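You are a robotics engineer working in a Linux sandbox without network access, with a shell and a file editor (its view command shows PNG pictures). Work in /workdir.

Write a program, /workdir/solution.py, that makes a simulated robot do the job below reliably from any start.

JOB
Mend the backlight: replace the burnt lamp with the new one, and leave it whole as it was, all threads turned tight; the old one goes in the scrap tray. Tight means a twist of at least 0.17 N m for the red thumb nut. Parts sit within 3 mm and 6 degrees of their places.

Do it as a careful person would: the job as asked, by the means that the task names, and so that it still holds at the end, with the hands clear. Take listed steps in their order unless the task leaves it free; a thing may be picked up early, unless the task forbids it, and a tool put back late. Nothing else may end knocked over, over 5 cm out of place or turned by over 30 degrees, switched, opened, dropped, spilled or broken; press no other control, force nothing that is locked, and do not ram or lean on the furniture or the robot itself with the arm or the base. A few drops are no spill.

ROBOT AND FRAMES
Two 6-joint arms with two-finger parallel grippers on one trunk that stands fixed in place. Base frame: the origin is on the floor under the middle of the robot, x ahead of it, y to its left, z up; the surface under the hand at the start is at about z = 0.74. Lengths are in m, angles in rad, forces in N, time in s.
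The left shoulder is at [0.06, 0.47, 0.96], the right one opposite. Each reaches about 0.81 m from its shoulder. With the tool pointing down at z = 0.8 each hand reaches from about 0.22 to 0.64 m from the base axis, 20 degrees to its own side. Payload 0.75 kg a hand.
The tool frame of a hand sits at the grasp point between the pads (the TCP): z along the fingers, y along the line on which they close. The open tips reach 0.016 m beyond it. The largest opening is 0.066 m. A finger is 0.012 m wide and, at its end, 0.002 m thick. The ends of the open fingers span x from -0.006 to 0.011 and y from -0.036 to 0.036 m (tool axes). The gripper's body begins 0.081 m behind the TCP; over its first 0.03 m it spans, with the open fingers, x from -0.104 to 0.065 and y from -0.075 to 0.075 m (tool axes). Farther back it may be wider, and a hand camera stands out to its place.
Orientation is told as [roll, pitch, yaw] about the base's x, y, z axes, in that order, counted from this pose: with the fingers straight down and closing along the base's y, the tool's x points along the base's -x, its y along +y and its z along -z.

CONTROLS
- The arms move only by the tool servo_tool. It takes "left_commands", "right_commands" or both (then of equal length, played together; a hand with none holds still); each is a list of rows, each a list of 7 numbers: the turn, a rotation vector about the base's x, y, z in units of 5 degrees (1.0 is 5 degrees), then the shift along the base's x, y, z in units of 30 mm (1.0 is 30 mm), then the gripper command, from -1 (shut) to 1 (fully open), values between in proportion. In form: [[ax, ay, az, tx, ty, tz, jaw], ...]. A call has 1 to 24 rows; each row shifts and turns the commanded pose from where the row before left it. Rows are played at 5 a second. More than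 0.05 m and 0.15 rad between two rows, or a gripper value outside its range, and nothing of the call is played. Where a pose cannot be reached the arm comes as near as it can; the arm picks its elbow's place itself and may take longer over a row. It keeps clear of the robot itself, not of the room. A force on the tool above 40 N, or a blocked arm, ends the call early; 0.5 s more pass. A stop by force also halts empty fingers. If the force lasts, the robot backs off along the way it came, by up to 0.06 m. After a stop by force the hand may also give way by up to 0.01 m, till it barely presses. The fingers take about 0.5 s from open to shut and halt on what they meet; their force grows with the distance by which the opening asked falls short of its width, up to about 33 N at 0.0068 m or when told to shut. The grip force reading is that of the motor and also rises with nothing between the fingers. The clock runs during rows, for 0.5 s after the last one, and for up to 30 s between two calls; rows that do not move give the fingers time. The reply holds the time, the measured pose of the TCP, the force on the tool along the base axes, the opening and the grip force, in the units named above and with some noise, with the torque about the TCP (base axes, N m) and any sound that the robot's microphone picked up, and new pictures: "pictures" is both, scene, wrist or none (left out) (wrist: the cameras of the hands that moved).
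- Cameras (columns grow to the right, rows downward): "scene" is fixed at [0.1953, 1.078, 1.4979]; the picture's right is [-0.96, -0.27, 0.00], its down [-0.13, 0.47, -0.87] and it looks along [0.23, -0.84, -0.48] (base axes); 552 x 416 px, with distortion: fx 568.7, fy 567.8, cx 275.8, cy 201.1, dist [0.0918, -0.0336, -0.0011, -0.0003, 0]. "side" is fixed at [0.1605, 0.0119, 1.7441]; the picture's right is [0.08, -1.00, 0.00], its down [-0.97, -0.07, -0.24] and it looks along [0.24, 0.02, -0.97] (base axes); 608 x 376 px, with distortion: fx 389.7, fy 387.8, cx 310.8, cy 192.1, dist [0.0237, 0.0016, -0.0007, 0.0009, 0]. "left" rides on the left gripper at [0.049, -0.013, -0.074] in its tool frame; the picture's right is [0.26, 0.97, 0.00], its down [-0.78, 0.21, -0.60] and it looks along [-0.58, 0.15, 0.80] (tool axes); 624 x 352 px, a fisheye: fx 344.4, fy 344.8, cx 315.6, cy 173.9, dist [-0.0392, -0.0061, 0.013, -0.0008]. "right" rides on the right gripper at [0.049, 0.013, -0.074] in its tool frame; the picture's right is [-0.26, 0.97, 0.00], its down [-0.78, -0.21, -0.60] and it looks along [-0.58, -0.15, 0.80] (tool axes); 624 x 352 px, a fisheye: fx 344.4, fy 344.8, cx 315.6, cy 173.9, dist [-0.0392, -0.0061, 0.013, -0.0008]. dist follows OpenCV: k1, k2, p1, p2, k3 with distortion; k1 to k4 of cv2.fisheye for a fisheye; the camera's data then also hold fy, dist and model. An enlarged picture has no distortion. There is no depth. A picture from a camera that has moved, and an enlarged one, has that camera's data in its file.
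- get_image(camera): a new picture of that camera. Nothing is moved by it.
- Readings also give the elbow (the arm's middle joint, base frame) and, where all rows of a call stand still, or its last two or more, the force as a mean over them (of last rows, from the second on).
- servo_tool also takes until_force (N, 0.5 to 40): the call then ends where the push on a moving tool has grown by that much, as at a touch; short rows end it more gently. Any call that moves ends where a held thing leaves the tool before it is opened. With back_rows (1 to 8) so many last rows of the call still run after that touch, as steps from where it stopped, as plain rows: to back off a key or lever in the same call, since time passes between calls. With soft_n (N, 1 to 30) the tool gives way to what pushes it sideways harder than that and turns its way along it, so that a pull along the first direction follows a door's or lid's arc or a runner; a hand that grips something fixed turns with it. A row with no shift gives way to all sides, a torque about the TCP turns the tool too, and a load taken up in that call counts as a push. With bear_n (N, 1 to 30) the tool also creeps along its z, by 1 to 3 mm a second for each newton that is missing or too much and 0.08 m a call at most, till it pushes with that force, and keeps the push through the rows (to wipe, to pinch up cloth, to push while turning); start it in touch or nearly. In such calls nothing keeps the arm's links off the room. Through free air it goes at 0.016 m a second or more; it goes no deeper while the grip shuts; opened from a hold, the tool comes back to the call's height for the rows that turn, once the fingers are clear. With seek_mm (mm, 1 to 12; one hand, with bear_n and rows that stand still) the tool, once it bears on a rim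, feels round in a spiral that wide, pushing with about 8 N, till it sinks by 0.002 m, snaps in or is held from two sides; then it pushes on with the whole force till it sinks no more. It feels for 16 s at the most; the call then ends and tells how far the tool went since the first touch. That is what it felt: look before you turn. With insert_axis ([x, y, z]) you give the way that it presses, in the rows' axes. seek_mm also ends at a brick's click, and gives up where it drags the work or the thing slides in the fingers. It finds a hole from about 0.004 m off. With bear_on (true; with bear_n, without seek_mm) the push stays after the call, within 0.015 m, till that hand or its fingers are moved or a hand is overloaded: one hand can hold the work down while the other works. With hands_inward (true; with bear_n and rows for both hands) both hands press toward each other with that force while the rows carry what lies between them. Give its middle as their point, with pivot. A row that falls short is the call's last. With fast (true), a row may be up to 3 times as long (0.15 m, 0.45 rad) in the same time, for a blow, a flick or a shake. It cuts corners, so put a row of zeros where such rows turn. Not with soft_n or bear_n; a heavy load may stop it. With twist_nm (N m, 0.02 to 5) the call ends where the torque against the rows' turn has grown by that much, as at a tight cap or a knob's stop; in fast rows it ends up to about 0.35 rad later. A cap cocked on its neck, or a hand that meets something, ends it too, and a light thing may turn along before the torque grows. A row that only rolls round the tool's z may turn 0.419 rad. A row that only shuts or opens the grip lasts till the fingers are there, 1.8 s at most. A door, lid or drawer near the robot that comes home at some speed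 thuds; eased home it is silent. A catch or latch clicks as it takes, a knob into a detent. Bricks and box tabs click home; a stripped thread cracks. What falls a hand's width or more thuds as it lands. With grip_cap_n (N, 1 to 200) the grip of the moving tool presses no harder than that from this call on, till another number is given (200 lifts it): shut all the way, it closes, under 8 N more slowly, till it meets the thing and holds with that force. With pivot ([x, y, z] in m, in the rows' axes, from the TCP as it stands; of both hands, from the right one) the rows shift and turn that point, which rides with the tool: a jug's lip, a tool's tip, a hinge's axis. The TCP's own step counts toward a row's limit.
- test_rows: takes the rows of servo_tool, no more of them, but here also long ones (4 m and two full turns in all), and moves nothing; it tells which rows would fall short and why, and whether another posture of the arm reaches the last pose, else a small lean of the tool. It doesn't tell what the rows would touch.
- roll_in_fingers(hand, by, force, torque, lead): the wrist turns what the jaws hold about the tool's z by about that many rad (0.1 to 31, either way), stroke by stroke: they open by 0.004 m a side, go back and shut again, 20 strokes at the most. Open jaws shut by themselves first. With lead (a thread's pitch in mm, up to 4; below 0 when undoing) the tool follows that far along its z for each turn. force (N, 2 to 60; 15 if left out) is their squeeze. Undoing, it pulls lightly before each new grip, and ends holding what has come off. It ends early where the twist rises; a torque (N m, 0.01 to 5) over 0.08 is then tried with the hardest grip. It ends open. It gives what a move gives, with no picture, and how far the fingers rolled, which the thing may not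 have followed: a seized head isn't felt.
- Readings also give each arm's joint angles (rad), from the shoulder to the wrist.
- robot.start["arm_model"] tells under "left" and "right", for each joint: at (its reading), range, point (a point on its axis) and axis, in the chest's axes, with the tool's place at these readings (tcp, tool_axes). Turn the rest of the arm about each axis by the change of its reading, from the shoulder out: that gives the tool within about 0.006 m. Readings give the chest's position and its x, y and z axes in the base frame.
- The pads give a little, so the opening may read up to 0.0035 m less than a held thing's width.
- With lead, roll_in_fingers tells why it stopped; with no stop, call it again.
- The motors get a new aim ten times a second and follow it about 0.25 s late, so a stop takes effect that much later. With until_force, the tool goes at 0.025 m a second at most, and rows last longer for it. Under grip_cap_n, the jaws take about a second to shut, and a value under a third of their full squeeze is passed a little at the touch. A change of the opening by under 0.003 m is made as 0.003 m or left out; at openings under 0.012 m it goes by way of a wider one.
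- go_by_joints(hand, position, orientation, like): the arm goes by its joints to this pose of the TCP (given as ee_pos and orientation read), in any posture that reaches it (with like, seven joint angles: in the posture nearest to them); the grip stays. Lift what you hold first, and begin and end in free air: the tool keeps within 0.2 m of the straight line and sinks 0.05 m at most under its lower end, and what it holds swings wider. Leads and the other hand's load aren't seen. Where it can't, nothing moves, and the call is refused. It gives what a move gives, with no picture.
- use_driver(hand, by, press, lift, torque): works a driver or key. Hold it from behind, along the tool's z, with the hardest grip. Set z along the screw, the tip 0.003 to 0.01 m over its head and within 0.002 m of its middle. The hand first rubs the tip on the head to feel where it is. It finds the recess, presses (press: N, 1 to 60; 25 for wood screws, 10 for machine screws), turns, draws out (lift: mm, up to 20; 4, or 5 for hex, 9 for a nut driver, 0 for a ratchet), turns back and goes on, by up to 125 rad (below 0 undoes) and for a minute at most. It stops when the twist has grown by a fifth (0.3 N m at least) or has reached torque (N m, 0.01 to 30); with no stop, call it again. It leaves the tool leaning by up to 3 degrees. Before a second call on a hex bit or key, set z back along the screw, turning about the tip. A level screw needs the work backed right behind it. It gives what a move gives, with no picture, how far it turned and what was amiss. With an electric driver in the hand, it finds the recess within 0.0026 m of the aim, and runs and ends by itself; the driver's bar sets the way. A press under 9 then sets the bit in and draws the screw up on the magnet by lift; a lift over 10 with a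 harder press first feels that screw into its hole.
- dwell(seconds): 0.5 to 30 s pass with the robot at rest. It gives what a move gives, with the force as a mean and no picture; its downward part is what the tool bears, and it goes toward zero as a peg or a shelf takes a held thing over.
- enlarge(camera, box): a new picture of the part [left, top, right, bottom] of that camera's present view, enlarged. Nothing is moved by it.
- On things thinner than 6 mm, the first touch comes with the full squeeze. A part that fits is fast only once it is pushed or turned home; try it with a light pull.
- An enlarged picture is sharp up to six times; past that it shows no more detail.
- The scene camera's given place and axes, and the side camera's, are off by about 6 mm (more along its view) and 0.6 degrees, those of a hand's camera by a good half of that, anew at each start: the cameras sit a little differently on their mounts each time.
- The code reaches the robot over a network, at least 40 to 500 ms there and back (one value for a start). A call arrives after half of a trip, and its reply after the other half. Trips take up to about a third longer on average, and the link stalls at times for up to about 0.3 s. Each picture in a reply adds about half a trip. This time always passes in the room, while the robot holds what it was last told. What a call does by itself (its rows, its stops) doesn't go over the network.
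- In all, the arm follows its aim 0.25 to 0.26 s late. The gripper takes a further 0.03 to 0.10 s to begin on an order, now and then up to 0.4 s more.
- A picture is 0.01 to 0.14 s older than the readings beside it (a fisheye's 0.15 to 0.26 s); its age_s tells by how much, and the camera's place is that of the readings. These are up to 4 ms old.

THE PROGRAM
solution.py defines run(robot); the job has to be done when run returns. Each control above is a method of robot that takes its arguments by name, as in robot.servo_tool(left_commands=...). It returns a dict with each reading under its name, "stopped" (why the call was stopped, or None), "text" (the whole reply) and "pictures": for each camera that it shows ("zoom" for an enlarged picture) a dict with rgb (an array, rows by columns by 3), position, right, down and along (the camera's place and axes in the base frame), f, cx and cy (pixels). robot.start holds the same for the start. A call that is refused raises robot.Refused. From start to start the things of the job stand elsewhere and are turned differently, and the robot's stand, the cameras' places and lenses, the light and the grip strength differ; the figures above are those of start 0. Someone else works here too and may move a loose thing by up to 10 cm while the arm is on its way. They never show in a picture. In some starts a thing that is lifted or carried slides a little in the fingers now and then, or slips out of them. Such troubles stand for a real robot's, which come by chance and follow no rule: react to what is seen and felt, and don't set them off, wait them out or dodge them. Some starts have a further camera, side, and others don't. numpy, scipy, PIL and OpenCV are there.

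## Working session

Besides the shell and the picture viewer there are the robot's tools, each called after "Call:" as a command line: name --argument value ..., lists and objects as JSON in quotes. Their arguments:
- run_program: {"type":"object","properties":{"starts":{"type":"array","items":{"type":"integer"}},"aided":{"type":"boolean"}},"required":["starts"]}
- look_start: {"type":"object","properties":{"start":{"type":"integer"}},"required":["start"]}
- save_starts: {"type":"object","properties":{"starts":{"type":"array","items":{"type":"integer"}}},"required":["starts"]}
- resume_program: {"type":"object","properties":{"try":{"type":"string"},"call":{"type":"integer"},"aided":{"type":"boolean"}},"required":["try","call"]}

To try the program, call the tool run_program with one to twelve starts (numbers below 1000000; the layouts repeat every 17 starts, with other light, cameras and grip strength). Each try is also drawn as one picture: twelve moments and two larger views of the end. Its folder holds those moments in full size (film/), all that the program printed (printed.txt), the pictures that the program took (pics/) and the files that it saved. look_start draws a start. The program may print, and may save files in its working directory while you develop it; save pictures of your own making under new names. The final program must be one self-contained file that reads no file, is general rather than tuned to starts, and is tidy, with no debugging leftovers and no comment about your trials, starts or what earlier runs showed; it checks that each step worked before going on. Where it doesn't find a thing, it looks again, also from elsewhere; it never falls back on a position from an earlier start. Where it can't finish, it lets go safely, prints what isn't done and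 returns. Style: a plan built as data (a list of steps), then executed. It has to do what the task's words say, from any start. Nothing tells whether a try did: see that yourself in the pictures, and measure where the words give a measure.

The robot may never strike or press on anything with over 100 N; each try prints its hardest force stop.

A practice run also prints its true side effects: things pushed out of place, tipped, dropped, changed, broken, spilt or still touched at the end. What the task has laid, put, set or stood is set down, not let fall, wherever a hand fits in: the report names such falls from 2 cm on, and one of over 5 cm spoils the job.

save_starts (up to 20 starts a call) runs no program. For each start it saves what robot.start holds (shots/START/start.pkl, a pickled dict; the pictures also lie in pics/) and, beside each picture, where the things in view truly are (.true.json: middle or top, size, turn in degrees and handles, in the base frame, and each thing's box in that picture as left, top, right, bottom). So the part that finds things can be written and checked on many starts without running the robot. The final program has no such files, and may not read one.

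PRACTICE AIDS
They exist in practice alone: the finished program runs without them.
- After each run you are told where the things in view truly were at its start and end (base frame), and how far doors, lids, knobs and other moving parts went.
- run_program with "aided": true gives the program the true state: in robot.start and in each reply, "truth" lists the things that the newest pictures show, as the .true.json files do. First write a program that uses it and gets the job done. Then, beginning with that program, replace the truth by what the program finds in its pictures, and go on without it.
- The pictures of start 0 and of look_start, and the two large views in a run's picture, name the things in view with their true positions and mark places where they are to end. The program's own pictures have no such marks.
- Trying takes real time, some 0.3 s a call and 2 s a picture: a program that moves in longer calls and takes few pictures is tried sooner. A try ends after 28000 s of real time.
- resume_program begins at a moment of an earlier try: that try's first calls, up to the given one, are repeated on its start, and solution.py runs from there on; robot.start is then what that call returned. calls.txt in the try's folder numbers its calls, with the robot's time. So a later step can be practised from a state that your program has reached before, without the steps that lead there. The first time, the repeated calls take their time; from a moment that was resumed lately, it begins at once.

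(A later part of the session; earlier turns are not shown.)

View /workdir/runs/058_start45/film.png

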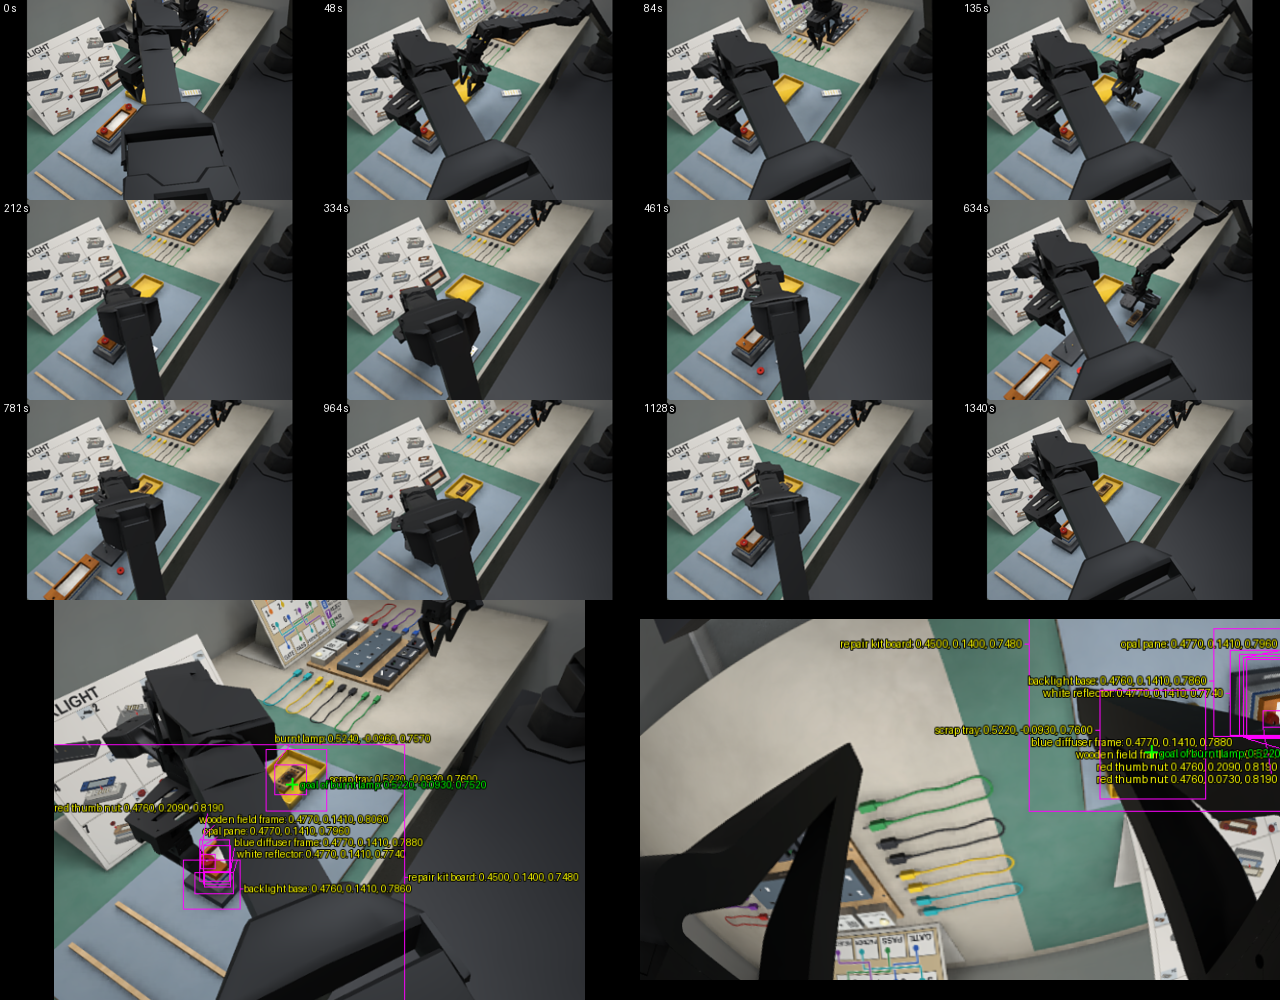

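```bash
cd /workdir && cat mont.py | head -30; P=runs/058_start45/pics; python3 mont.py view/m45.png 4 400 $P/485_zoom.png $P/492_zoom.png $P/496_zoom.png $P/500_zoom.png $P/504_zoom.png $P/511_zoom.png $P/515_zoom.png $P/518_zoom.png $P/524_zoom.png $P/530_zoom.png $P/534_zoom.png $P/545_zoom.png $P/550_zoom.png $P/553_zoom.png $P/559_zoom.png $P/564_zoom.png
```

```text
import cv2, numpy as np, sys
def mont(files, out, cols=3, w=624, labels=None):
    ims=[]
    for k,f in enumerate(files):
        im=cv2.imread(f) if isinstance(f,str) else f.copy()
        if im is None: im=np.zeros((100,624,3),np.uint8)
        s=w/im.shape[1]
        im=cv2.resize(im,(w,int(im.shape[0]*s)),interpolation=cv2.INTER_AREA if s<1 else cv2.INTER_CUBIC)
        lab=labels[k] if labels else ('/'.join(f.split('/')[-3:]) if isinstance(f,str) else str(k))
        cv2.putText(im,lab,(4,14),0,0.45,(0,255,255),1)
        ims.append(im)
    rows=[]
    for i in range(0,len(ims),cols):
        r=ims[i:i+cols]; h=max(a.shape[0] for a in r)
        r=np.hstack([np.pad(a,((0,h-a.shape[0]),(0,0),(0,0))) for a in r])
        rows.append(np.pad(r,((0,0),(0,w*min(cols,len(ims))-r.shape[1]),(0,0))))
    cv2.imwrite(out,np.vstack(rows))
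if __name__=='__main__':
    mont(sys.argv[4:],sys.argv[1],int(sys.argv[2]),int(sys.argv[3]))
```

View /workdir/view/m45.png

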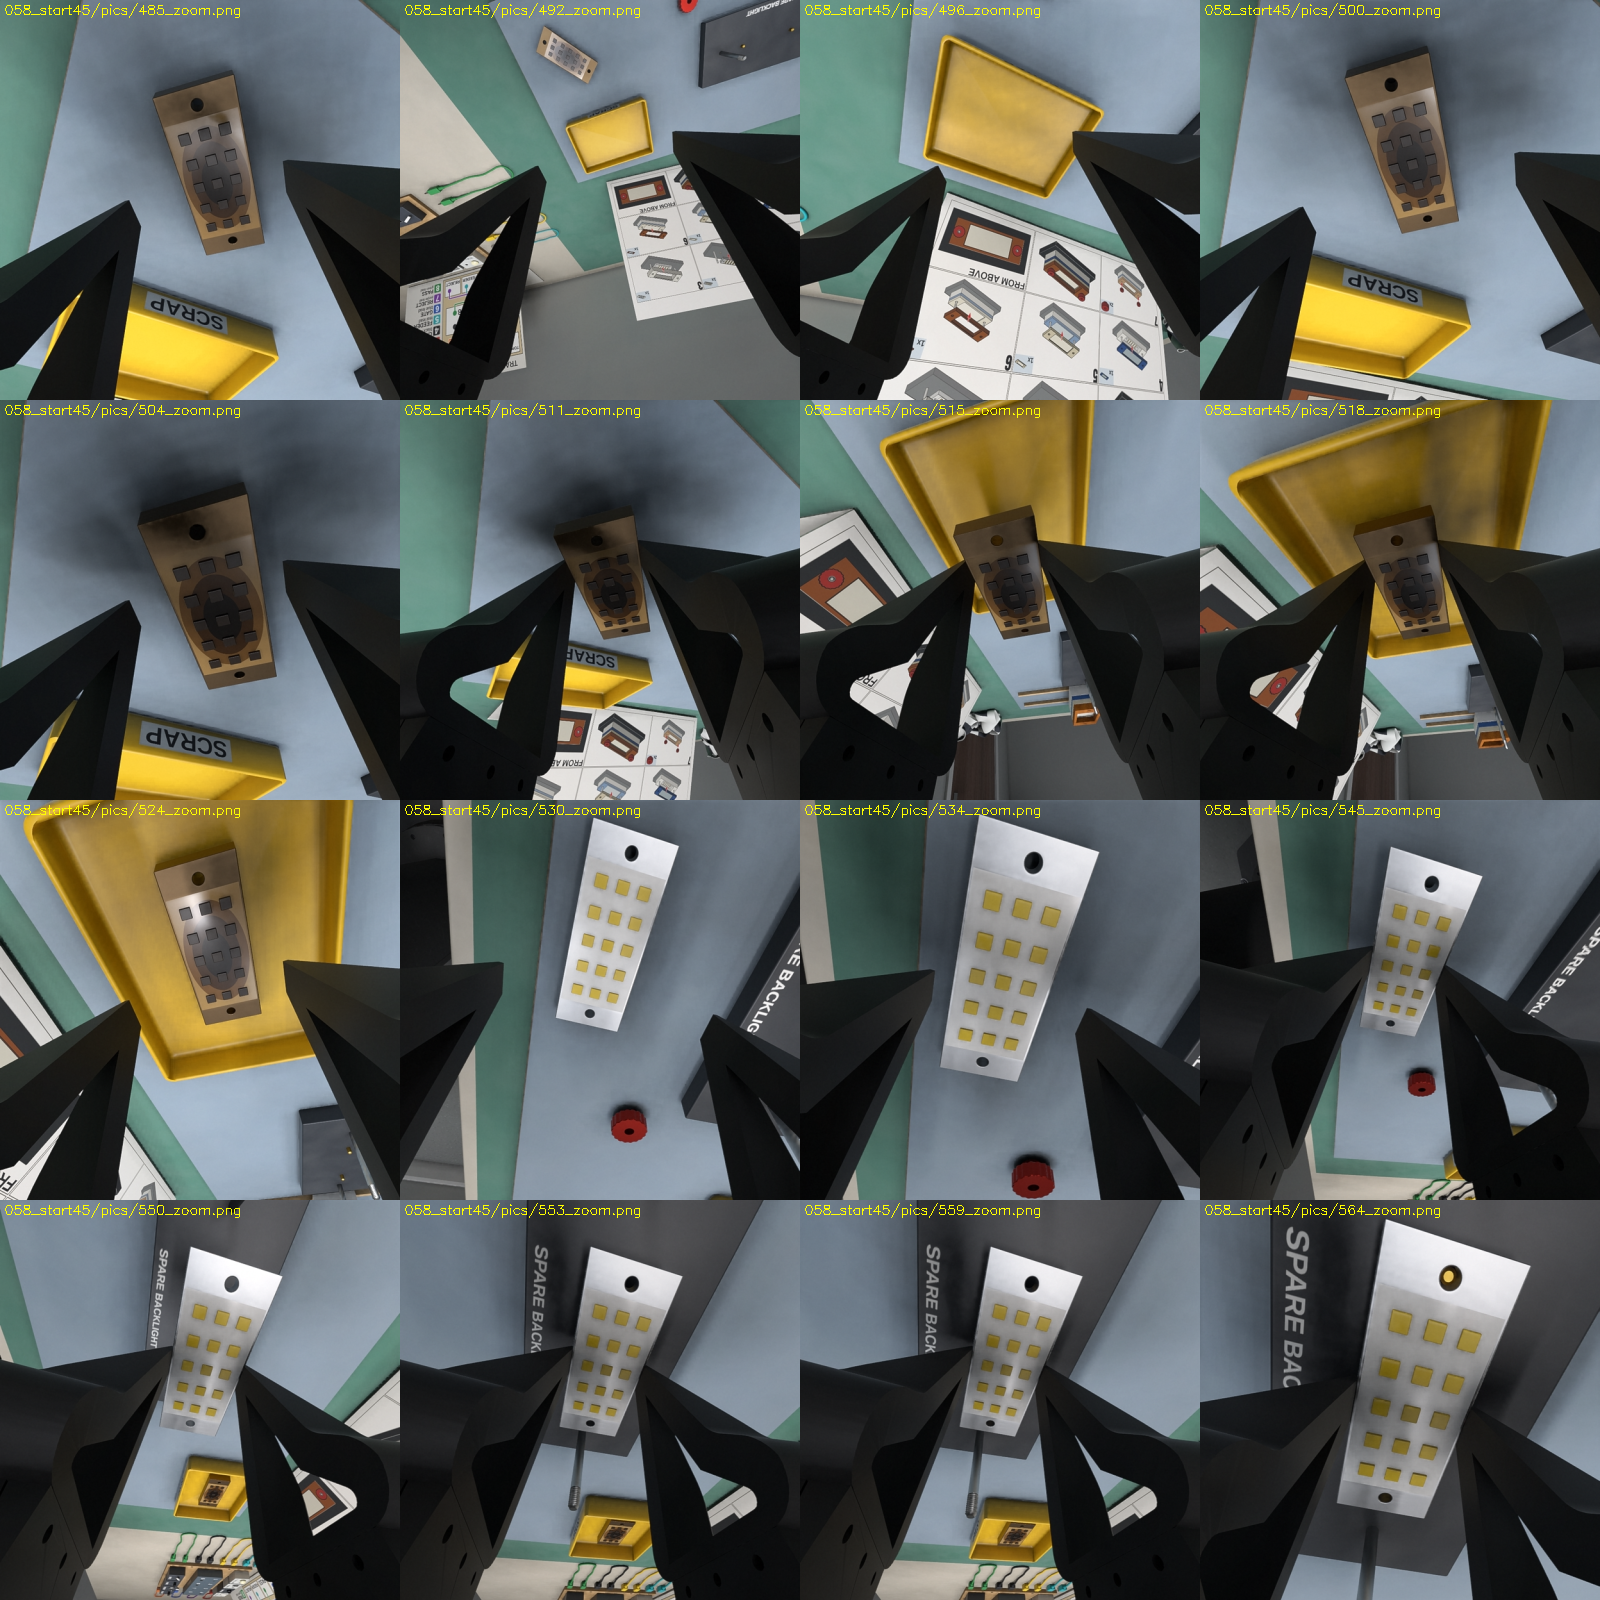

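```bash
cd /workdir && P=runs/058_start45/pics; python3 mont.py view/m45.png 4 400 $P/047_zoom.png $P/051_zoom.png $P/056_zoom.png $P/061_zoom.png $P/439_zoom.png $P/445_zoom.png $P/451_zoom.png $P/455_zoom.png $P/462_zoom.png $P/466_zoom.png $P/471_zoom.png $P/478_zoom.png
```

```text
(no output)
```

View /workdir/view/m45.png

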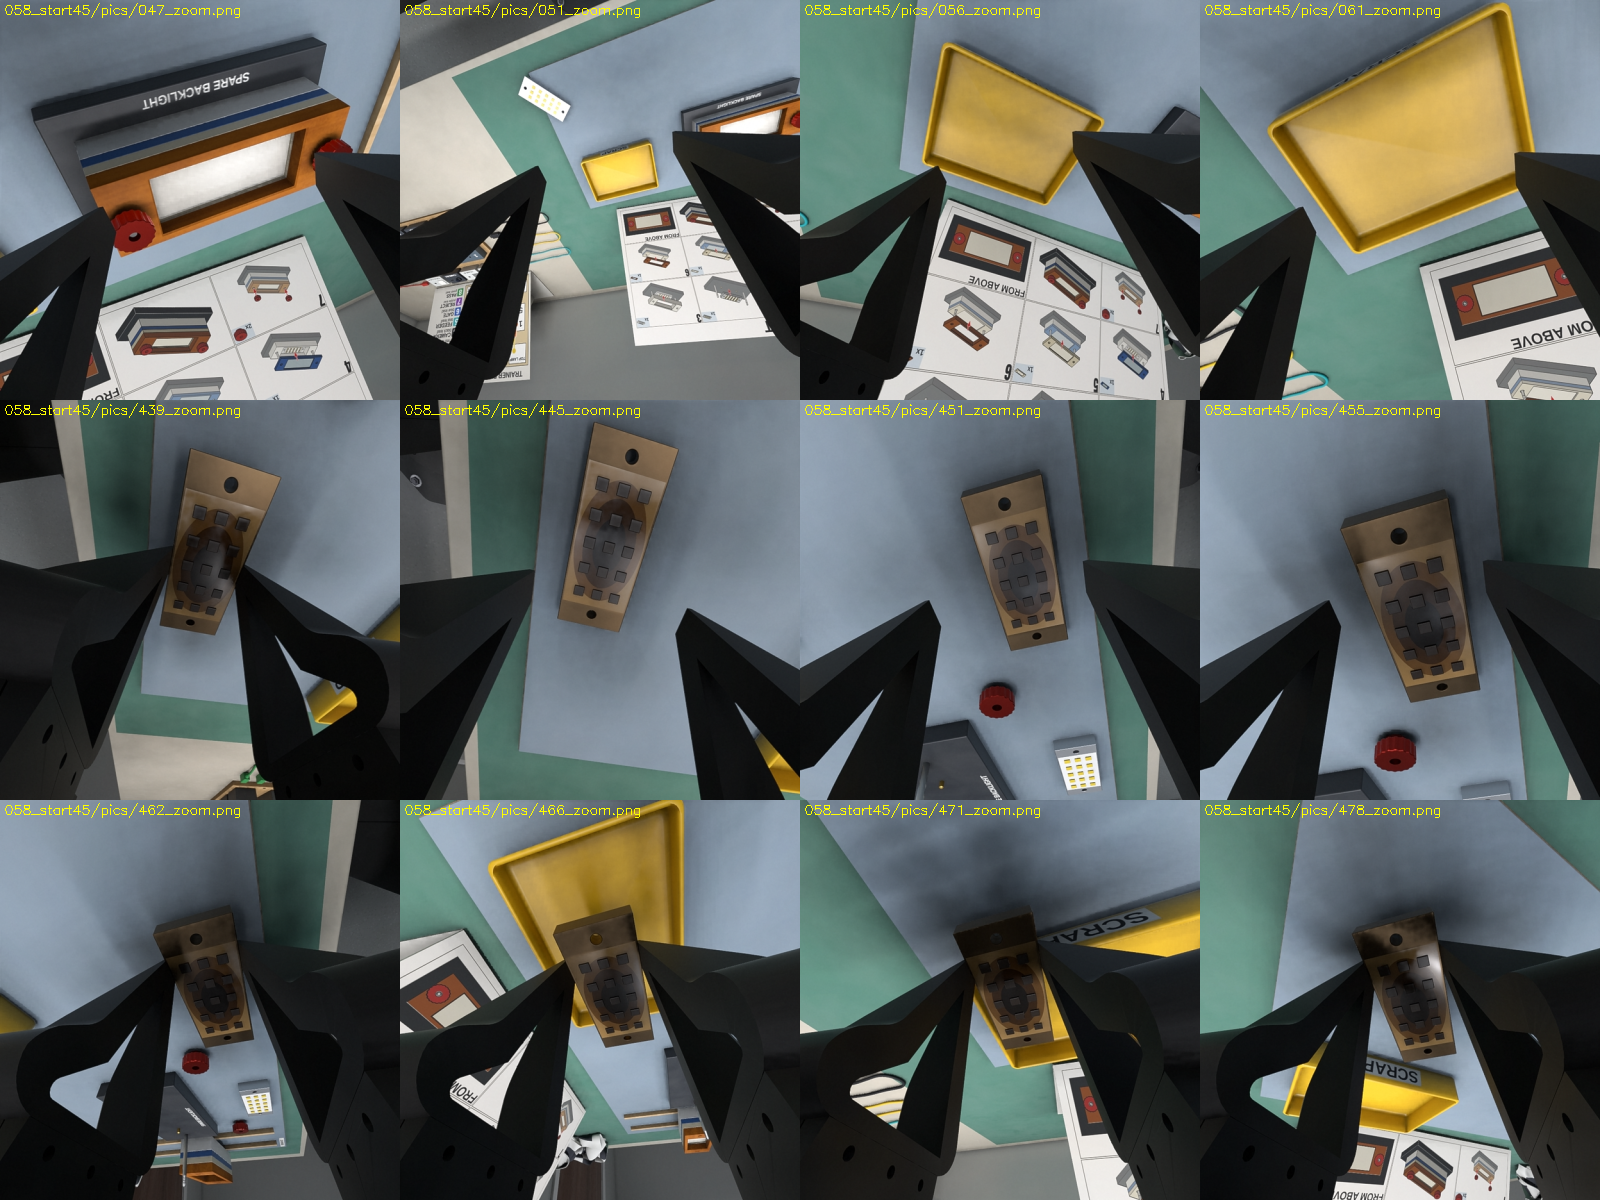

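Call:
save_starts --starts '[45]'

```text
shots/45: start.pkl, pics/000_scene.true.json, pics/000_right.true.json, pics/000_left.true.json, pics/000_side.true.json
```

```bash
cd /workdir && cat dev/replay.py && cat dev/p2_vis.py
```

```text
"""rebuilds the program's state of a clean run from its pictures: replay.py run start last_call step out"""
import sys,json,os,glob
run_,start,last,step_=os.path.abspath(sys.argv[1]),int(sys.argv[2]),int(sys.argv[3]),int(sys.argv[4])
os.makedirs('/tmp/rp',exist_ok=True); os.chdir('/tmp/rp')
exec(open('/workdir/dev/lib.py').read()); exec(open('/workdir/dev/dbg2.py').read()); VERBOSE=2
calls=[l.split() for l in open(run_+'/calls.txt')]; E=[int(c[0]) for c in calls if c[-1]=='enlarge']
Z=sorted(glob.glob(run_+'/pics/*_zoom.json'),key=lambda f:int(os.path.basename(f).split('_')[0])); assert len(E)==len(Z)
class End(BaseException): pass
class R:
    class Refused(Exception): pass
    def __init__(s):
        s.start=pickle.load(open('/workdir/shots/%d/start.pkl'%start,'rb')); s.A={}; s.k=0; s.n=0; s.gw=0; s.calls=[]
        for side in ('left','right'):
            a=Arm(Fake(s.start),side); a.c=a._hold(a.q); a.T=a._chain(a.c)[0]; a.w=OPEN; s.A[side]=a
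    def reply(s):
        r=dict(stopped=None)
        for side,a in s.A.items():
            T=a._chain(a.q)[0]
            r.update({side+'_gripper_width':a.w,side+'_ft_torque':[0,0,0.3],side+'_ft_force':[0,0,0],side+'_joint angles':np.insert(a.q,2,0).tolist(),side+'_ee_pos':T[:3,3].tolist(),side+'_orientation':Rotation.from_matrix((T@DOWN)[:3,:3]).as_euler('xyz').tolist()})
        return r
    def settle(s,a):
        want=a.c-(a._hold(a.q)-a.q); P_=PLAY*a._load(a.q); a.q=np.clip(a.q,want-P_,want+P_)
    def servo_tool(s,**k):
        (key,rows),=k.items(); a=s.A[key[:-9]]
        for r in rows:
            if any(r[:6]):
                a.T=pose(a.T[:3,3]+0.03*np.array(r[3:6]),rotmat(np.radians(5)*np.array(r[:3]))@a.T[:3,:3]); a.c=a.solve(a.T,a.c,False); s.settle(a)
            o=(r[6]+1)/2*OPEN; a.w=s.gw if o<0.002 else o
        return s.reply()
    def go_by_joints(s,hand,position,orientation,like):
        a=s.A[hand]; a.c=np.array(like)[JOINTS]; a.T=a._chain(a.c)[0]; s.settle(a); return s.reply()
    def enlarge(s,camera,box):
        if s.k>=len(E) or E[s.k]>last: raise End
        j=json.load(open(Z[s.k])); j['rgb']=cv2.imread(Z[s.k][:-4]+'png')[...,::-1]; s.n=E[s.k]; s.k+=1
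        arm=getattr(job,camera); T=View(j).camera@inv(MOUNT[camera]); m=gap(arm._chain(arm.q)[0],T)
        if norm(m[:3])>0.012 or norm(m[3:])>0.06: say('far from the record at',s.n,mm(m[:3]),dg(m[3:]))
        arm.q=arm.solve(T,arm.q,False); s.A[camera].q=arm.q.copy()
        return dict(pictures=dict(zoom=j))
robot=R(); job=Job(robot)
_sh,_pi=Job.shut,Job.pinch
def sh(s,arm,thing,grip): robot.gw=2*min(thing.half[1],PLATE[1])-0.001; _sh(s,arm,thing,grip)
def pi(s,*a): robot.gw=0.023; _pi(s,*a)
Job.shut,Job.pinch=sh,pi
Arm.land=lambda s,goal: s.press(goal,0.0)
try:
    for number,(what,step,*names) in enumerate(PLAN):
        print('==',number,'#%d'%robot.n,what); job.attempt(what,step,names)
except End: pass
robot.n=last; snap(job,'replay',step_); say('state at step',number,'picture',E[robot.k-1],'->/tmp/rp/state_replay.pkl')


# ---------------------------------------------------------------- pictures

CUES = {  # from the logarithms of red, green and blue: greater on the thing than beside it
    "warm": lambda r, g, b: r - b,
    "red": lambda r, g, b: 1.5 * (r - g),
    "tan": lambda r, g, b: 2.4 * (r - g) - 0.8 * (g - b),
    "light": lambda r, g, b: 1.5 * g,
    "dark": lambda r, g, b: -g,
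    "black": lambda r, g, b: -np.maximum(np.maximum(r, g), np.maximum(b, np.log(62))),
    "slate": lambda r, g, b: 1.5 * (r - b) - g,
}


def sample(image, uv):
    flat = uv.reshape(len(uv), -1, 2).astype(np.float32)
    out = cv2.remap(image, flat[..., 0], flat[..., 1], cv2.INTER_LINEAR, borderMode=cv2.BORDER_REPLICATE)
    return out.reshape(uv.shape[:-1] + image.shape[2:])


class View:
    """An undistorted picture with its camera."""

    def __init__(self, picture):
        self.rgb = picture["rgb"].astype(np.float32)
        self.f = picture["f"]
        self.centre = np.array([picture["cx"], picture["cy"]])
        axes = np.column_stack([picture[k] for k in ("right", "down", "along")])
        self.camera = pose(picture["position"], Rotation.from_matrix(axes).as_matrix())
        self.doubt = spread(0.008, 0.012, 0.012, 0.012)
        self.free = np.ones(self.rgb.shape[:2], np.uint8)
        self.logs = np.log(cv2.GaussianBlur(self.rgb, (0, 0), 0.8) + 12)

    def project(self, P):
        return P[..., :2] / np.maximum(P[..., 2:], 1e-4) * self.f + self.centre

    def cue(self, name):
        return CUES[name](*cv2.split(self.logs))

    def sees(self, uv):
        inside = (uv > 4).all(-1) & (uv < np.array(self.free.shape[::-1]) - 5).all(-1)
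        inside[inside] = self.free[uv[inside, 1].astype(int), uv[inside, 0].astype(int)] > 0
        return inside

    def fit(self, outline, place, doubt, rough=0.0):
        """Fits a thing near a place in the room; the doubt is that of the place, in the thing's own frame."""
        guess = inv(self.camera) @ place
        fit = Fit(self, outline, guess, self.doubt + adjoint(guess) @ doubt @ adjoint(guess).T, rough)
        fit.place = self.camera @ fit.seen
        return fit

    def mask_out(self, P, margin=4):
        """Leaves the outline of these points (camera frame) out of all fits."""
        hull = cv2.convexHull(np.clip(self.project(P), -2e4, 2e4).astype(np.int32))
        cv2.fillConvexPoly(self.free, hull, 0)
        cv2.polylines(self.free, [hull], True, 0, 2 * margin)


# An outline is a list of (cue, points, tangents, outward normals) in the thing's frame.

def line_edge(cue, a, b, outward, step=0.002):
    a, b = np.array(a, float), np.array(b, float)
    n = max(2, int(norm(b - a) / step))
    P = a + ((np.arange(n) + 0.5) / n)[:, None] * (b - a)
    return cue, P, np.tile((b - a) / norm(b - a), (n, 1)), np.tile(np.array(outward, float), (n, 1))


def silhouette(P, outward, low, high, bevel, eye):
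    """Moves points of a plan to where the bevelled wall over them ends, as seen from the eye."""
    corners = np.array([(-bevel, high), (0, high - bevel), (0, low + bevel), (-bevel, low)])
    Q = P * [1, 1, 0] + corners[:, None, :1] * outward + corners[:, None, 1:] * [0, 0, 1]
    out = ((Q - eye) * outward).sum(2) / np.maximum(eye[2] - Q[..., 2], 1e-3)
    return Q[out.argmax(0), np.arange(len(P))]


def box_edges(cue, half, low, high, eye, bevel=0.0, hole=False, walls=True, centre=(0, 0), step=0.0025):
    """Outline of an upright block, or of a window; without walls, only where its top ends it."""
    edges = []
    for axis in (0, 1):
        for side in (-1, 1):
            along, outward = np.zeros((2, 3))
            along[1 - axis], outward[axis] = half[1 - axis] - 0.001 - bevel, -side if hole else side
            mid = np.r_[centre, 0] + side * half[axis] * np.abs(outward)
            if walls or (eye - mid) @ outward < 0:
                mid = silhouette(mid[None], outward[None], low, high, bevel, eye)[0]
                edges.append(line_edge(cue, mid - along, mid + along, outward, step))
    return edges


def round_edge(cue, centre, radius, low, high, eye, bevel=0.0, hole=False, n=40):
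    """Outline of an upright cylinder, or of a bore."""
    a = (np.arange(n) + 0.5) * 2 * np.pi / n
    radial = np.column_stack([np.cos(a), np.sin(a), np.zeros(n)])
    outward = -radial if hole else radial
    P = silhouette(np.r_[centre, 0] + radius * radial, outward, low, high, bevel, eye)
    return cue, P, np.cross([0, 0, 1], radial), outward


def unhidden(edges, eye, blocks):
    """Drops the points that blocks, given as (low corner, high corner), hide from the eye."""
    kept = []
    for cue, P, tangent, outward in edges:
        seen = np.ones(len(P), bool)
        for Q in (P, P + 0.001 * outward):
            ray = np.where(np.abs(eye - Q) < 1e-9, 1e-9, eye - Q)
            for low, high in blocks:
                a, b = (np.add(low, 3e-4) - Q) / ray, (np.subtract(high, 3e-4) - Q) / ray
                enter, leave = np.minimum(a, b).max(1), np.maximum(a, b).min(1)
                seen &= ~((enter < leave) & (leave > 0) & (enter < 1))
        kept.append((cue, P[seen], tangent[seen], outward[seen]))
    return kept


class Fit:
    """Fits an outline to a picture. `seen` is the thing's pose in the camera's frame."""

    def __init__(self, view, outline, guess, doubt, rough=0.0):
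        self.view, self.outline, self.guess, self.doubt = view, outline, guess, doubt
        self.seen, self.left, self.share, self.count = guess, doubt, 0.0, 0
        self.cues = {}
        if not self._lay_out():
            return
        J = self._slopes()
        reach = 3 * np.sqrt(np.einsum("ij,jk,ik->i", J, doubt, J).mean())
        if reach > 9:
            self._search(min(reach, 90))
        slack = rough * view.f / max(guess[2, 3], 0.05)
        for span in (10, 7, 5, 3, 3):
            if span < reach + 3 and self._lay_out():
                self._solve(*self._find_edges(span + slack), span / 2.5 + 2 * slack)
        if self._lay_out():
            target, weight = self._find_edges(3 + slack)
            miss = ((target - self.uv) * self.normal).sum(1)
            self.hits = (np.abs(miss) < 1.2 + slack) & (weight > 0.3)
            self.share, self.count = self.hits.mean(), int(self.hits.sum())

    def good(self, share=0.55, count=25):
        return self.share >= share and self.count >= count

    def _lay_out(self):
        """Projects the outline; keeps the points that the picture shows."""
        view, T = self.view, self.seen
        edges = self.outline(inv(T)[:3, 3])
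        names = np.concatenate([[e[0]] * len(e[1]) for e in edges])
        P, tangent, outward = (np.vstack([e[i] for e in edges]) for i in (1, 2, 3))
        uv = view.project(apply(T, P))
        along = view.project(apply(T, P + 1e-4 * tangent)) - uv
        normal = along[:, ::-1] * [1, -1] / (np.linalg.norm(along, axis=1, keepdims=True) + 1e-12)
        normal *= np.sign(((view.project(apply(T, P + 1e-4 * outward)) - uv) * normal).sum(1, keepdims=True))
        keep = view.sees(uv) & (apply(T, P)[:, 2] > 0.015)
        self.names, self.P, self.uv, self.normal = names[keep], P[keep], uv[keep], normal[keep]
        for name in set(self.names) - set(self.cues):
            self.cues[name] = view.cue(name)
        return keep.sum() >= 8

    def _slopes(self):
        """How far each edge point moves along its normal per small motion of the thing."""
        Q = apply(self.seen, self.P)
        g = self.view.f / Q[:, 2:] * np.column_stack([self.normal, -(self.normal * Q[:, :2]).sum(1) / Q[:, 2]])
        return np.hstack([g, np.cross(Q, g)])

    def _search(self, reach):
        """Slides, turns and scales the outline over the blurred picture."""
        steps = np.arange(-reach, reach + 1, 3.0)
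        slides = np.stack(np.meshgrid(steps, steps), -1).reshape(-1, 2)
        free = cv2.erode(self.view.free, np.ones((7, 7), np.uint8))[..., None]
        slopes = {name: np.dstack(np.gradient(cv2.GaussianBlur(image, (0, 0), 3))[::-1]) * free
                  for name, image in self.cues.items()}
        pick = np.arange(len(self.P)) % (1 + len(self.P) // 160) == 0
        middle, best = self.uv.mean(0), (-np.inf,)
        turns = np.linspace(-1, 1, 7) * min(0.14, 3 * np.sqrt(np.trace(self.doubt[3:, 3:]) / 2))
        for angle in turns:
            for scale in (0.94, 1.0, 1.06) if reach > 25 else (1.0,):
                moved = scale * (self.uv - middle) @ rotmat((0, 0, angle))[:2, :2].T + middle
                score = -0.02 * np.square(slides / reach).sum(1) * pick.sum() / 10
                for name, slope in slopes.items():
                    k = pick & (self.names == name)
                    if k.any():
                        fall = -(sample(slope, moved[k] + slides[:, None]) * self.normal[k]).sum(2)
                        score = score + np.clip(fall, -0.03, 0.07).sum(1)
                if score.max() > best[0]:
                    best = score.max(), moved + slides[score.argmax()]
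        self._solve(best[1], np.ones(len(self.P)), 30, noise=1.0)

    def _find_edges(self, span):
        steps = np.arange(-span - 1, span + 1.01, 0.5)
        sideways = np.arange(-2, 3)[:, None] * (self.normal[:, ::-1] * [1, -1])[:, None, None]
        grid = self.uv[:, None, None] + steps[:, None, None] * self.normal[:, None, None] + sideways
        profile = np.zeros(grid.shape[:2])
        for name, image in self.cues.items():
            if (self.names == name).any():
                profile[self.names == name] = sample(image, grid[self.names == name]).mean(2)
        fall, at = profile[:, :-4] - profile[:, 4:], steps[2:-2]
        best = (np.minimum(fall, 0.5) + 0.1 * fall - 0.1 * (at / span) ** 2).argmax(1)
        offset, strength = at[best], fall[np.arange(len(best)), best]
        if span <= 3:
            colour = sample(self.view.rgb, grid).mean(2)
            change = np.square(colour[:, 2:] - colour[:, :-2]).sum(2) * (np.abs(steps[1:-1] - offset[:, None]) < 1.6)
            offset = (change * steps[1:-1]).sum(1) / (change.sum(1) + 1e-9)
        return self.uv + offset[:, None] * self.normal, np.clip(strength / 0.2 - 0.25, 0, 1)

    def _solve(self, target, weight, scale, noise=None):
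        prior = np.linalg.inv(self.doubt)
        noise = noise or 1.0 + scale / 2  # px; neighbours share their errors
        for _ in range(5):
            miss = ((target - self.view.project(apply(self.seen, self.P))) * self.normal).sum(1)
            w = weight / (1 + (miss / scale) ** 2) ** 2 / noise ** 2
            J = self._slopes()
            self.left = np.linalg.inv(J.T @ (J * w[:, None]) + prior)
            step = self.left @ (J.T @ (w * miss) + prior @ untwist(self.guess @ inv(self.seen)))
            self.seen = twist(step) @ self.seen
```

```bash
cd /workdir && cat dev/p4_shapes.py; cat dev/dbg.py dev/dbg2.py
```

```text
# ---------------------------------------------------------------- the parts (x along a part, z up from its foot)

BOARD = 0.748  # top of the kit's board; both arms are calibrated against it
BOARD_HALF, BOARD_SHIFT = (0.160, 0.340), -0.230  # the board, in the frame of its rails
BASE, BASE_TOP = (0.095, 0.045), 0.016
STUD, STUD_TOP, PIN, PIN_TOP = 0.068, 0.075, 0.036, 0.0223
PLATE, WINDOW, PILE = (0.080, 0.028), (0.050, 0.022), 0.048  # the pile: reflector, diffuser, pane and frame
LAYERS = (0.0, 0.020, 0.028, 0.036, PILE)  # where each of them begins, and the top
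PILE_TOP = BASE_TOP + PILE
LAMP, LAMP_TOP = (0.043, 0.017), 0.010
NUT, NUT_TOP = (0.012, 0.012), 0.014
TRAY, TRAY_TOP, TRAY_FLOOR = (0.075, 0.055), 0.025, 0.004
RAILS, RAIL_TOP = (0.140, 0.045), 0.008
SPARE = 0.007  # between an open finger and the part


def block(half, low, high, x=0.0):
    return (x - half[0], -half[1], low), (x + half[0], half[1], high)


def framed(outer, inner, floor, top):
    """A floor with four walls round it, as (place, half size, top) of each."""
    (x, y), (a, b) = np.add(outer, inner) / 2, np.subtract(outer, inner) / 2
    return [(shift(), outer, floor)] + [wall for side in (-1, 1) for wall in (
        (shift(x=side * x), (a, outer[1]), top), (shift(y=side * y), (outer[0], b), top))]


def frame_edges(top, eye, others=()):
    """Outline of the wooden frame whose top face lies at that height."""
    (a, b), (c, d), low, high = PLATE, np.add(WINDOW, 0.001), top - 0.012, top - 0.001
    bars = [((-a, -b, low), (a, -d, high)), ((-a, d, low), (a, b, high)),
            ((-a, -b, low), (-c, b, high)), ((c, -b, low), (a, b, high))]
    edges = box_edges("warm", PLATE, low - 0.0005, top, eye, 0.00075)
    edges += box_edges("warm", np.subtract(WINDOW, 0.00007), low - 0.001, top, eye, 0.0017, hole=True)
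    return unhidden(edges, eye, bars + list(others))


def base_edges(eye, others=()):
    return unhidden(box_edges("slate", np.subtract(BASE, 0.0002), 0, BASE_TOP, eye, 0.0012, walls=False), eye, others)


def whole_outline(eye):
    nuts = [block((0.013, 0.013), PILE_TOP, PILE_TOP + 0.02, x) for x in (-STUD, STUD)]
    return frame_edges(PILE_TOP, eye, nuts) + base_edges(eye, nuts + [block(PLATE, BASE_TOP, PILE_TOP)])


def pile_outline(eye):
    return frame_edges(PILE, eye)


def lamp_holes(eye):
    return [round_edge("light", (x, 0), 0.0025, LAMP_TOP, LAMP_TOP, eye, hole=True, n=16) for x in (-PIN, PIN)]


def new_outline(eye):
    edges = box_edges("light", np.subtract(LAMP, 0.0002), LAMP_TOP, LAMP_TOP, eye) + lamp_holes(eye)
    if norm(eye) < 0.22:
        for diode in [(0.012 * i, 0.009 * j) for i in range(-2, 3) for j in (-1, 0, 1)]:
            edges += box_edges("warm", (0.0025, 0.0025), 0.0107, 0.0111, eye, centre=diode)
    return edges


def burnt_outline(eye):
    return box_edges("tan", np.subtract(LAMP, 0.0002), 0, LAMP_TOP, eye, walls=False) + lamp_holes(eye)


def nut_outline(eye):
    """The far part of the nut's rim; its near wall mirrors the room."""
    cue, P, tangent, outward = round_edge("red", (0, 0), 0.01183, 0.0129, 0.0129, eye, n=120)
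    far = outward @ eye < 0.25 * norm(eye[:2])
    return [(cue, P[far], tangent[far], outward[far])]


def tray_outline(eye):
    return box_edges("warm", TRAY, 0, TRAY_TOP, eye, 0.001, walls=False, step=0.004)


def rails_outline(eye):
    return [edge for y in (-RAILS[1], RAILS[1])
            for edge in box_edges("warm", (RAILS[0], 0.004), 0, RAIL_TOP, eye, centre=(0, y), step=0.005)]


# Where a part may be, from the logarithms of red, green and blue on a map seen from above.

MAP_STEP = 0.0015
MAP = np.dstack(np.meshgrid(np.arange(0.17, 0.68, MAP_STEP), np.arange(-0.62, 0.62, MAP_STEP)))


def disc(size):
    return cv2.getStructuringElement(cv2.MORPH_ELLIPSE, (int(size / MAP_STEP) | 1,) * 2)


def brown(r, g, b):
    return [(r - g > low) & (r - g < 0.75) & (g - b > 0.1) & (g - b < r - g + 0.4) for low in (0.06, 0.15)]


def red(r, g, b):
    return [(r - g > low) & (g - b < 0.6 * (r - g)) for low in (0.55, 0.8)]


def yellow(r, g, b):
    return [(r - g < 0.35) & (g - b > r - g + low) & (r - g > -0.12) for low in (0.2, 0.35)]


def bright(r, g, b):
    return [(r > r.max() - less) & (r - g < 0.25) for less in (0.08, 0.16, 0.28, 0.45)]


def dark(r, g, b):
    return [g < g.max() - less for less in (0.6, 0.9, 1.2)]


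def wooden(r, g, b):
    return [(cv2.morphologyEx(r - b, cv2.MORPH_TOPHAT, disc(0.025)) > 0.18) & (r - g < 0.3)]


class Thing:
    """A part of the kit: how it looks, how it is gripped and where it was last seen."""

    def __init__(self, name, outline, colour, half, top, grip=0.003, seat=None, patch=None, offsets=(0,)):
        self.name, self.outline, self.colour, self.half, self.top = name, outline, colour, half, top
        self.grip, self.seat = grip, seat  # the fingertips over its foot; its place on the backlight's base
        self.patch, self.offsets = patch or half, offsets  # its coloured patch, and its middle from there
        self.round = half == NUT
        self.rough = 0.0003 if self.round else 0.0
        self.spins = np.arange(0, 2 * np.pi, np.pi / 6 if self.round else np.pi)
        self.holds = (0, -0.022, 0.022) if half == LAMP else (0,)  # where along it the fingers may go
        self.slides = ()  # how deep it may sink in the fingers and still be held
        self.blocks = [(shift(), half, top)]  # what a hand must keep clear of
        self.share = 0.7  # how much of its outline a picture has to show
        self.place, self.mounted, self.lost, self.askew = None, False, False, False

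    def level(self, height=None):
        return level(np.r_[self.place[:2, 3], height or self.place[2, 3]], yaw_of(self.place))

    def stance(self):
        return self.place if self.askew else self.level()

    def corners(self):
        return [(x * self.half[0], y * self.half[1], z) for x in (-1, 1) for y in (-1, 1) for z in (0, self.top)]

    def bodies(self, place):
        return [(place @ offset, half, place[2, 3] + top) for offset, half, top in self.blocks]

    def fit(self, view, place, doubt=0.003, height=0.002):
        yaw, tilt = 0.0 if self.round else min(10 * doubt, 0.08), min(30 * doubt, 0.2) if self.askew else 0.004
        place = place if self.askew else level(place[:3, 3], yaw_of(place))
        return view.fit(self.outline, place, spread(doubt, height, tilt, yaw), self.rough)

    def guesses(self, view, floor):
        """Places of the patches that have the thing's colour and size, the likeliest first."""
        uv = view.project(apply(inv(view.camera), np.dstack([MAP, np.full(MAP.shape[:2], floor + self.top)])))
        shown, found, places = view.sees(uv), [], []
        for mask in self.colour(*cv2.split(sample(view.logs, uv) * shown[..., None])):
            mask = cv2.morphologyEx((mask & shown).astype(np.uint8), cv2.MORPH_CLOSE, disc(0.007))
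            for contour in cv2.findContours(mask, cv2.RETR_LIST, cv2.CHAIN_APPROX_SIMPLE)[0]:
                middle, size, angle = cv2.minAreaRect(contour)
                yaw = np.radians(angle) + (size[0] < size[1]) * np.pi / 2
                misfit = np.abs(np.log((np.sort(size)[::-1] * MAP_STEP / 2 + 0.004) / np.add(self.patch, 0.004))).max()
                place = level(np.r_[MAP[0, 0] + np.multiply(middle, MAP_STEP), floor], yaw)
                found += [(misfit, place @ shift(y=y)) for y in self.offsets if misfit < 0.35]
        for _, place in sorted(found, key=lambda entry: entry[0]):
            if all(norm((place - other)[:2, 3]) > 0.006 for other in places):
                places.append(place)
        return places[:6]

    def search(self, view, floors, height):
        """Places on or near these floors at which the outline fits the picture, the best first."""
        guesses, places = [place for floor in floors for place in self.guesses(view, floor)], []
        fits = [self.fit(view, self.fit(view, place, 0.005, height).place, 0.002, height) for place in guesses]
        for fit in sorted(fits, key=lambda fit: -fit.share):
            off_floor = np.abs(fit.place[2, 3] - np.array(floors)).min() - np.sqrt(view.doubt[2, 2])
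            if fit.good(self.share - 0.1 * self.lost) and off_floor < 0.008 + height and all(
                    norm(view.project(fit.seen[:3, 3]) - uv) > 15 for uv, _ in places):
                places.append((view.project(fit.seen[:3, 3]), fit.place))
        return [place for _, place in places[:3]]

    def covers(self, place):
        return self.place is not None and (np.abs((inv(self.place) @ place)[:2, 3]) < self.half).all()

    def take_place(self, place):
        """Takes over a fitted place, turned end for end if that keeps its former heading."""
        flip = self.place is not None and abs(wrap(yaw_of(place) - yaw_of(self.place))) > np.pi / 2
        self.place, self.lost = place @ turn(z=np.pi * flip), False


def gaps(points, yaw, half, body, body_half):
    """Gaps between a rectangle, put at each of these points, and a body's rectangle."""
    A, B = rotmat((0, 0, yaw))[:2, :2], rotmat((0, 0, yaw_of(body)))[:2, :2]
    axes = np.hstack([A, B])
    return (np.abs((points - body[:2, 3]) @ axes) - np.abs(axes.T @ A) @ half - np.abs(axes.T @ B) @ body_half).max(-1)


def finger_room(thing, points, yaw, bodies, foot):
    """The least gap that open fingers round the thing, whose foot is so high, would leave to these bodies."""
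    least = np.ones(len(points))
    for body, half, top in bodies:
        over = min(top - foot - thing.grip, 0.05)
        if over > -0.003:
            hand = 0.008 + 0.3 * over, min(thing.half[1] + SPARE, OPEN / 2) + 0.004 + 0.85 * over
            least = np.minimum(least, gaps(points, yaw, hand, body, half))
    return least


def room(thing, points, yaw, bodies):
    """The least gap that the thing on the board, or the fingers round it, would leave to these bodies."""
    own = [gaps(points, yaw, thing.half, body, half) for body, half, _ in bodies]
    return np.min(own + [finger_room(thing, points, yaw, bodies, BOARD)], axis=0)

import pickle
np.set_printoptions(precision=4, suppress=True, linewidth=200)
LOG=[]
def mm(v): return (np.asarray(v)*1000).round(1).tolist()
def dg(v): return np.degrees(v).round(2).tolist()
def draw(fit,name):
    im=fit.view.rgb[...,::-1].astype(np.uint8).copy(); im[fit.view.free==0,0]=90
    if hasattr(fit,'hits') and len(fit.hits)==len(fit.uv):
        for u,g in zip(fit.uv,fit.hits): cv2.circle(im,tuple(int(round(x)) for x in u),1,(0,255,0) if g else (0,0,255),-1)
    cv2.imwrite(name+'.png',im)
def keep(view,name,**k):
    cv2.imwrite(name+'.png',view.rgb[...,::-1].astype(np.uint8)); LOG.append(dict(name=name,f=view.f,c=view.centre,camera=view.camera,doubt=view.doubt,**k))
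def dump(): pickle.dump(LOG,open('log.pkl','wb'))
def brief(r):
    return ' | '.join(l for l in r['text'].split('\n') if not any(l.startswith(k) for k in ('chest','left_elbow','right_elbow')) and 'joints allow' not in l and 'joint angles' not in l and not l.startswith(OTHER[0]))
OTHER=['right_']
def state(arms): return repr({a.side:(a.errors.tolist(),a.doubt.tolist(),a.opening) for a in arms})
def at(p,yaw=0,roll=0,pitch=0): return pose(p)@turn(z=np.radians(yaw))@turn(y=np.radians(pitch))@turn(x=np.radians(roll))@DOWN
class Spy:
    def __init__(s,robot,n=0): s.r=robot; s.start=robot.start; s.Refused=robot.Refused; s.calls=[]; s.n=n
    def __getattr__(s,n):
        def f(**k):
            r=getattr(s.r,n)(**k); s.n+=1; s.calls.append((n,k,{a:b for a,b in r.items() if a!='pictures'})); return r
        return f
    def dump(s): pickle.dump(({a:b for a,b in s.start.items() if a!='pictures'},s.calls),open('calls.pkl','wb'))
    def truth(s):
        return {t['name']+str(i):t['centre']+[t['yaw'],t['tilt']] for i,t in enumerate(s.calls[-1][2].get('truth',[])) if 'centre' in t and 'tilt' in t}
def save(robot,tag,arms,**more):
    A={a.side:{k:(v if k!='reply' else {x:y for x,y in v.items() if x!='pictures'}) for k,v in a.__dict__.items() if k!='robot'} for a in arms}
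    pickle.dump(dict(n=robot.n,arms=A,**more),open('state_%s.pkl'%tag,'wb')); print('saved',tag,'at call',robot.n)
def restore(robot):
    import base64
    S=pickle.loads(base64.b64decode(STATE)); robot=Spy(robot,S['n']); arms=[]
    for side in ('left','right'):
        a=Arm.__new__(Arm); a.__dict__.update(S['arms'][side]); a.robot=robot; arms.append(a)
    return robot,arms[0],arms[1],S

# ---- development harness
import traceback,base64,sys
STATE=None; STOP_AT=None; VERBOSE=1; TRIES=3
FITS=[]
_Fit_init=Fit.__init__
def _fi(s,view,outline,*a,**k):
    _Fit_init(s,view,outline,*a,**k); FITS.append(s); del FITS[:-6]
Fit.__init__=_fi
def P(T): return '(%.1f %.1f %.1f|%.1f t%.1f)'%(*(T[:3,3]*1000),np.degrees(yaw_of(T)),np.degrees(tilt_of(T)))
_sight=Job.sight
def _s(s,arm,thing,*a,**k):
    try: return _sight(s,arm,thing,*a,**k)
    finally:
        if VERBOSE>1 or FITS[-1].share<0.8: print('   #%d sight'%arm.robot.n,arm.side[0],thing.name,P(thing.place),round(FITS[-1].share,2),FITS[-1].count)
        if FITS[-1].share<0.8: draw(FITS[-1],'low_%d'%arm.robot.n)
Job.sight=_s
_ih=Arm.in_hand
def _i(s,view):
    h=s.hold; f=_ih(s,view)
    if VERBOSE>1 or f.share<0.7 or norm(untwist(inv(h)@s.hold)[:3])>0.0015: print('   #%d in hand'%s.robot.n,s.held.name,mm(untwist(inv(h)@s.hold)[:3]),dg(untwist(inv(h)@s.hold)[3:]),round(f.share,2),f.count,'w',s.width)
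    if f.share<0.7: draw(f,'hand_%d'%s.robot.n)
    return f
Arm.in_hand=_i
_look=Arm.look
def _l(s,*a,**k):
    v=_look(s,*a,**k); LOG.append(dict(name='pics/%03d_zoom'%s.robot.n,n=s.robot.n,side=s.side,f=v.f,c=v.centre,camera=v.camera,doubt=v.doubt,seat=s.seat,width=s.width,hold=s.hold,held=s.held and s.held.name)); return v
Arm.look=_l
_nh=Job.nut_height
def _n(s,*a):
    global VERBOSE
    V=VERBOSE; VERBOSE=min(V,1)
    try: h=_nh(s,*a)
    finally: VERBOSE=V
    if V: print('h%.1f'%(h*1000),end=' ')
    return h
Job.nut_height=_n
_pr=Arm.press
def _p(s,goal,beyond):
    m=gap(s.tool,goal); r=_pr(s,goal,beyond)
    if VERBOSE>1 or VERBOSE and abs(r)>0.0025: print('   #%d press'%s.robot.n,s.held.name,'from',mm(m[:3]),'to',mm(gap(s.tool,goal)[:3]),dg(gap(s.tool,goal)[3:]),'F',s.reply[s.side+'_ft_force'])
    return r
Arm.press=_p
def pack(job):
    names={id(t):k for k,t in job.__dict__.items() if isinstance(t,(Thing,Arm)) and k!='active'}
    def conv(v):
        if id(v) in names: return ('@obj',names[id(v)])
        if callable(v): return ('@fn',v.__name__)
        if isinstance(v,dict) and 'pictures' in v: return {x:y for x,y in v.items() if x not in('pictures','truth')}
        return v
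    S={k:{a:conv(b) for a,b in t.__dict__.items() if a!='robot'} for k,t in job.__dict__.items() if isinstance(t,(Thing,Arm)) and k!='active'}
    S['job']={a:conv(b) for a,b in job.__dict__.items() if a not in S and a!='things'}
    return S
def unpack(job,S):
    def conv(v):
        if isinstance(v,tuple) and len(v)==2 and isinstance(v[0],str): return getattr(job,v[1]) if v[0]=='@obj' else globals()[v[1]]
        return v
    for k,d in S.items():
        o=job if k=='job' else getattr(job,k)
        for a,b in d.items():
            if isinstance(o,Thing) and a in ('grip','spins','rough','blocks','share','slides'): continue
            setattr(o,a,conv(b))
    job.dress_base(job.pile.mounted); job.reserved=[(a,b,c+BOARD*(c<0.5)) for a,b,c in job.reserved]
def truth(robot,*names):
    for c in robot.calls[::-1]:
        if c[2].get('truth'): return [(t['name'][:9],t['centre'],t.get('yaw'),t.get('tilt')) for t in c[2]['truth'] if 'centre' in t and any(n in t['name'] for n in names)]
def snap(job,tag,step):
    pickle.dump(dict(n=job.left.robot.n,step=step,S=pack(job),start={a:b for a,b in job.left.robot.start.items() if a not in('pictures','truth','text')}),open('state_%s.pkl'%tag,'wb'))
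def run(robot):
    first=0
    if STATE:
        D=pickle.loads(base64.b64decode(STATE)); robot=Spy(robot,D['n']); robot.start=D['start']
        job=Job(robot); unpack(job,D['S']); first=D['step']
    else: robot=Spy(robot); job=Job(robot)
    try:
        if 'experiment' in globals(): return experiment(job)
        for number,(what,step,*names) in list(enumerate(PLAN))[first:STOP_AT]:
            snap(job,number,number); print('== %d #%d %s'%(number,robot.n,what))
            for k in range(TRIES):
                try:
                    if k: job.recover()
                    step(job,*(getattr(job,n) for n in names)); break
                except Exception as e:
                    print('  !! #%d'%robot.n,repr(e)[:300],'at',[(f.name,f.lineno) for f in traceback.extract_tb(sys.exc_info()[2])][1:])
                    say('!! step',number,'#%d'%robot.n,str(e)[:110])
                    if FITS: draw(FITS[-1],'fail_%d'%robot.n)
            else: say('GAVE UP'); job.let_go(); return
            if step is Job.lay_out: print('   home',P(job.home),'work',P(job.work),'shelf',P(job.shelf),'new',P(job.new.place),'tray',P(job.tray.place),'rails',P(job.rails.place))
        snap(job,'end',number+1); say('done #%d'%robot.n)
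    finally: dump(); robot.dump()
_wind=Arm.wind
def _w(s,end,tw):
    q=s.command[5]; r=_wind(s,end,tw)
    if VERBOSE: print('wind %.1f>%.2f %s tz%.2f lag%.3f'%(q,s.command[5],r,s.twist,s.q[5]-s.command[5]))
    return r
Arm.wind=_w
_os=Job.over_seat
def _os2(s,arm):
    r=_os(s,arm)
    if VERBOSE: print('   #%d over seat'%arm.robot.n,mm(r[:3,3]),'hold',mm(arm.hold[:3,3]))
    return r
Job.over_seat=_os2
import builtins
OUT=open('log.txt','w'); say=builtins.print
def print(*a,**k): say(*a,**k,file=OUT); OUT.flush()
```

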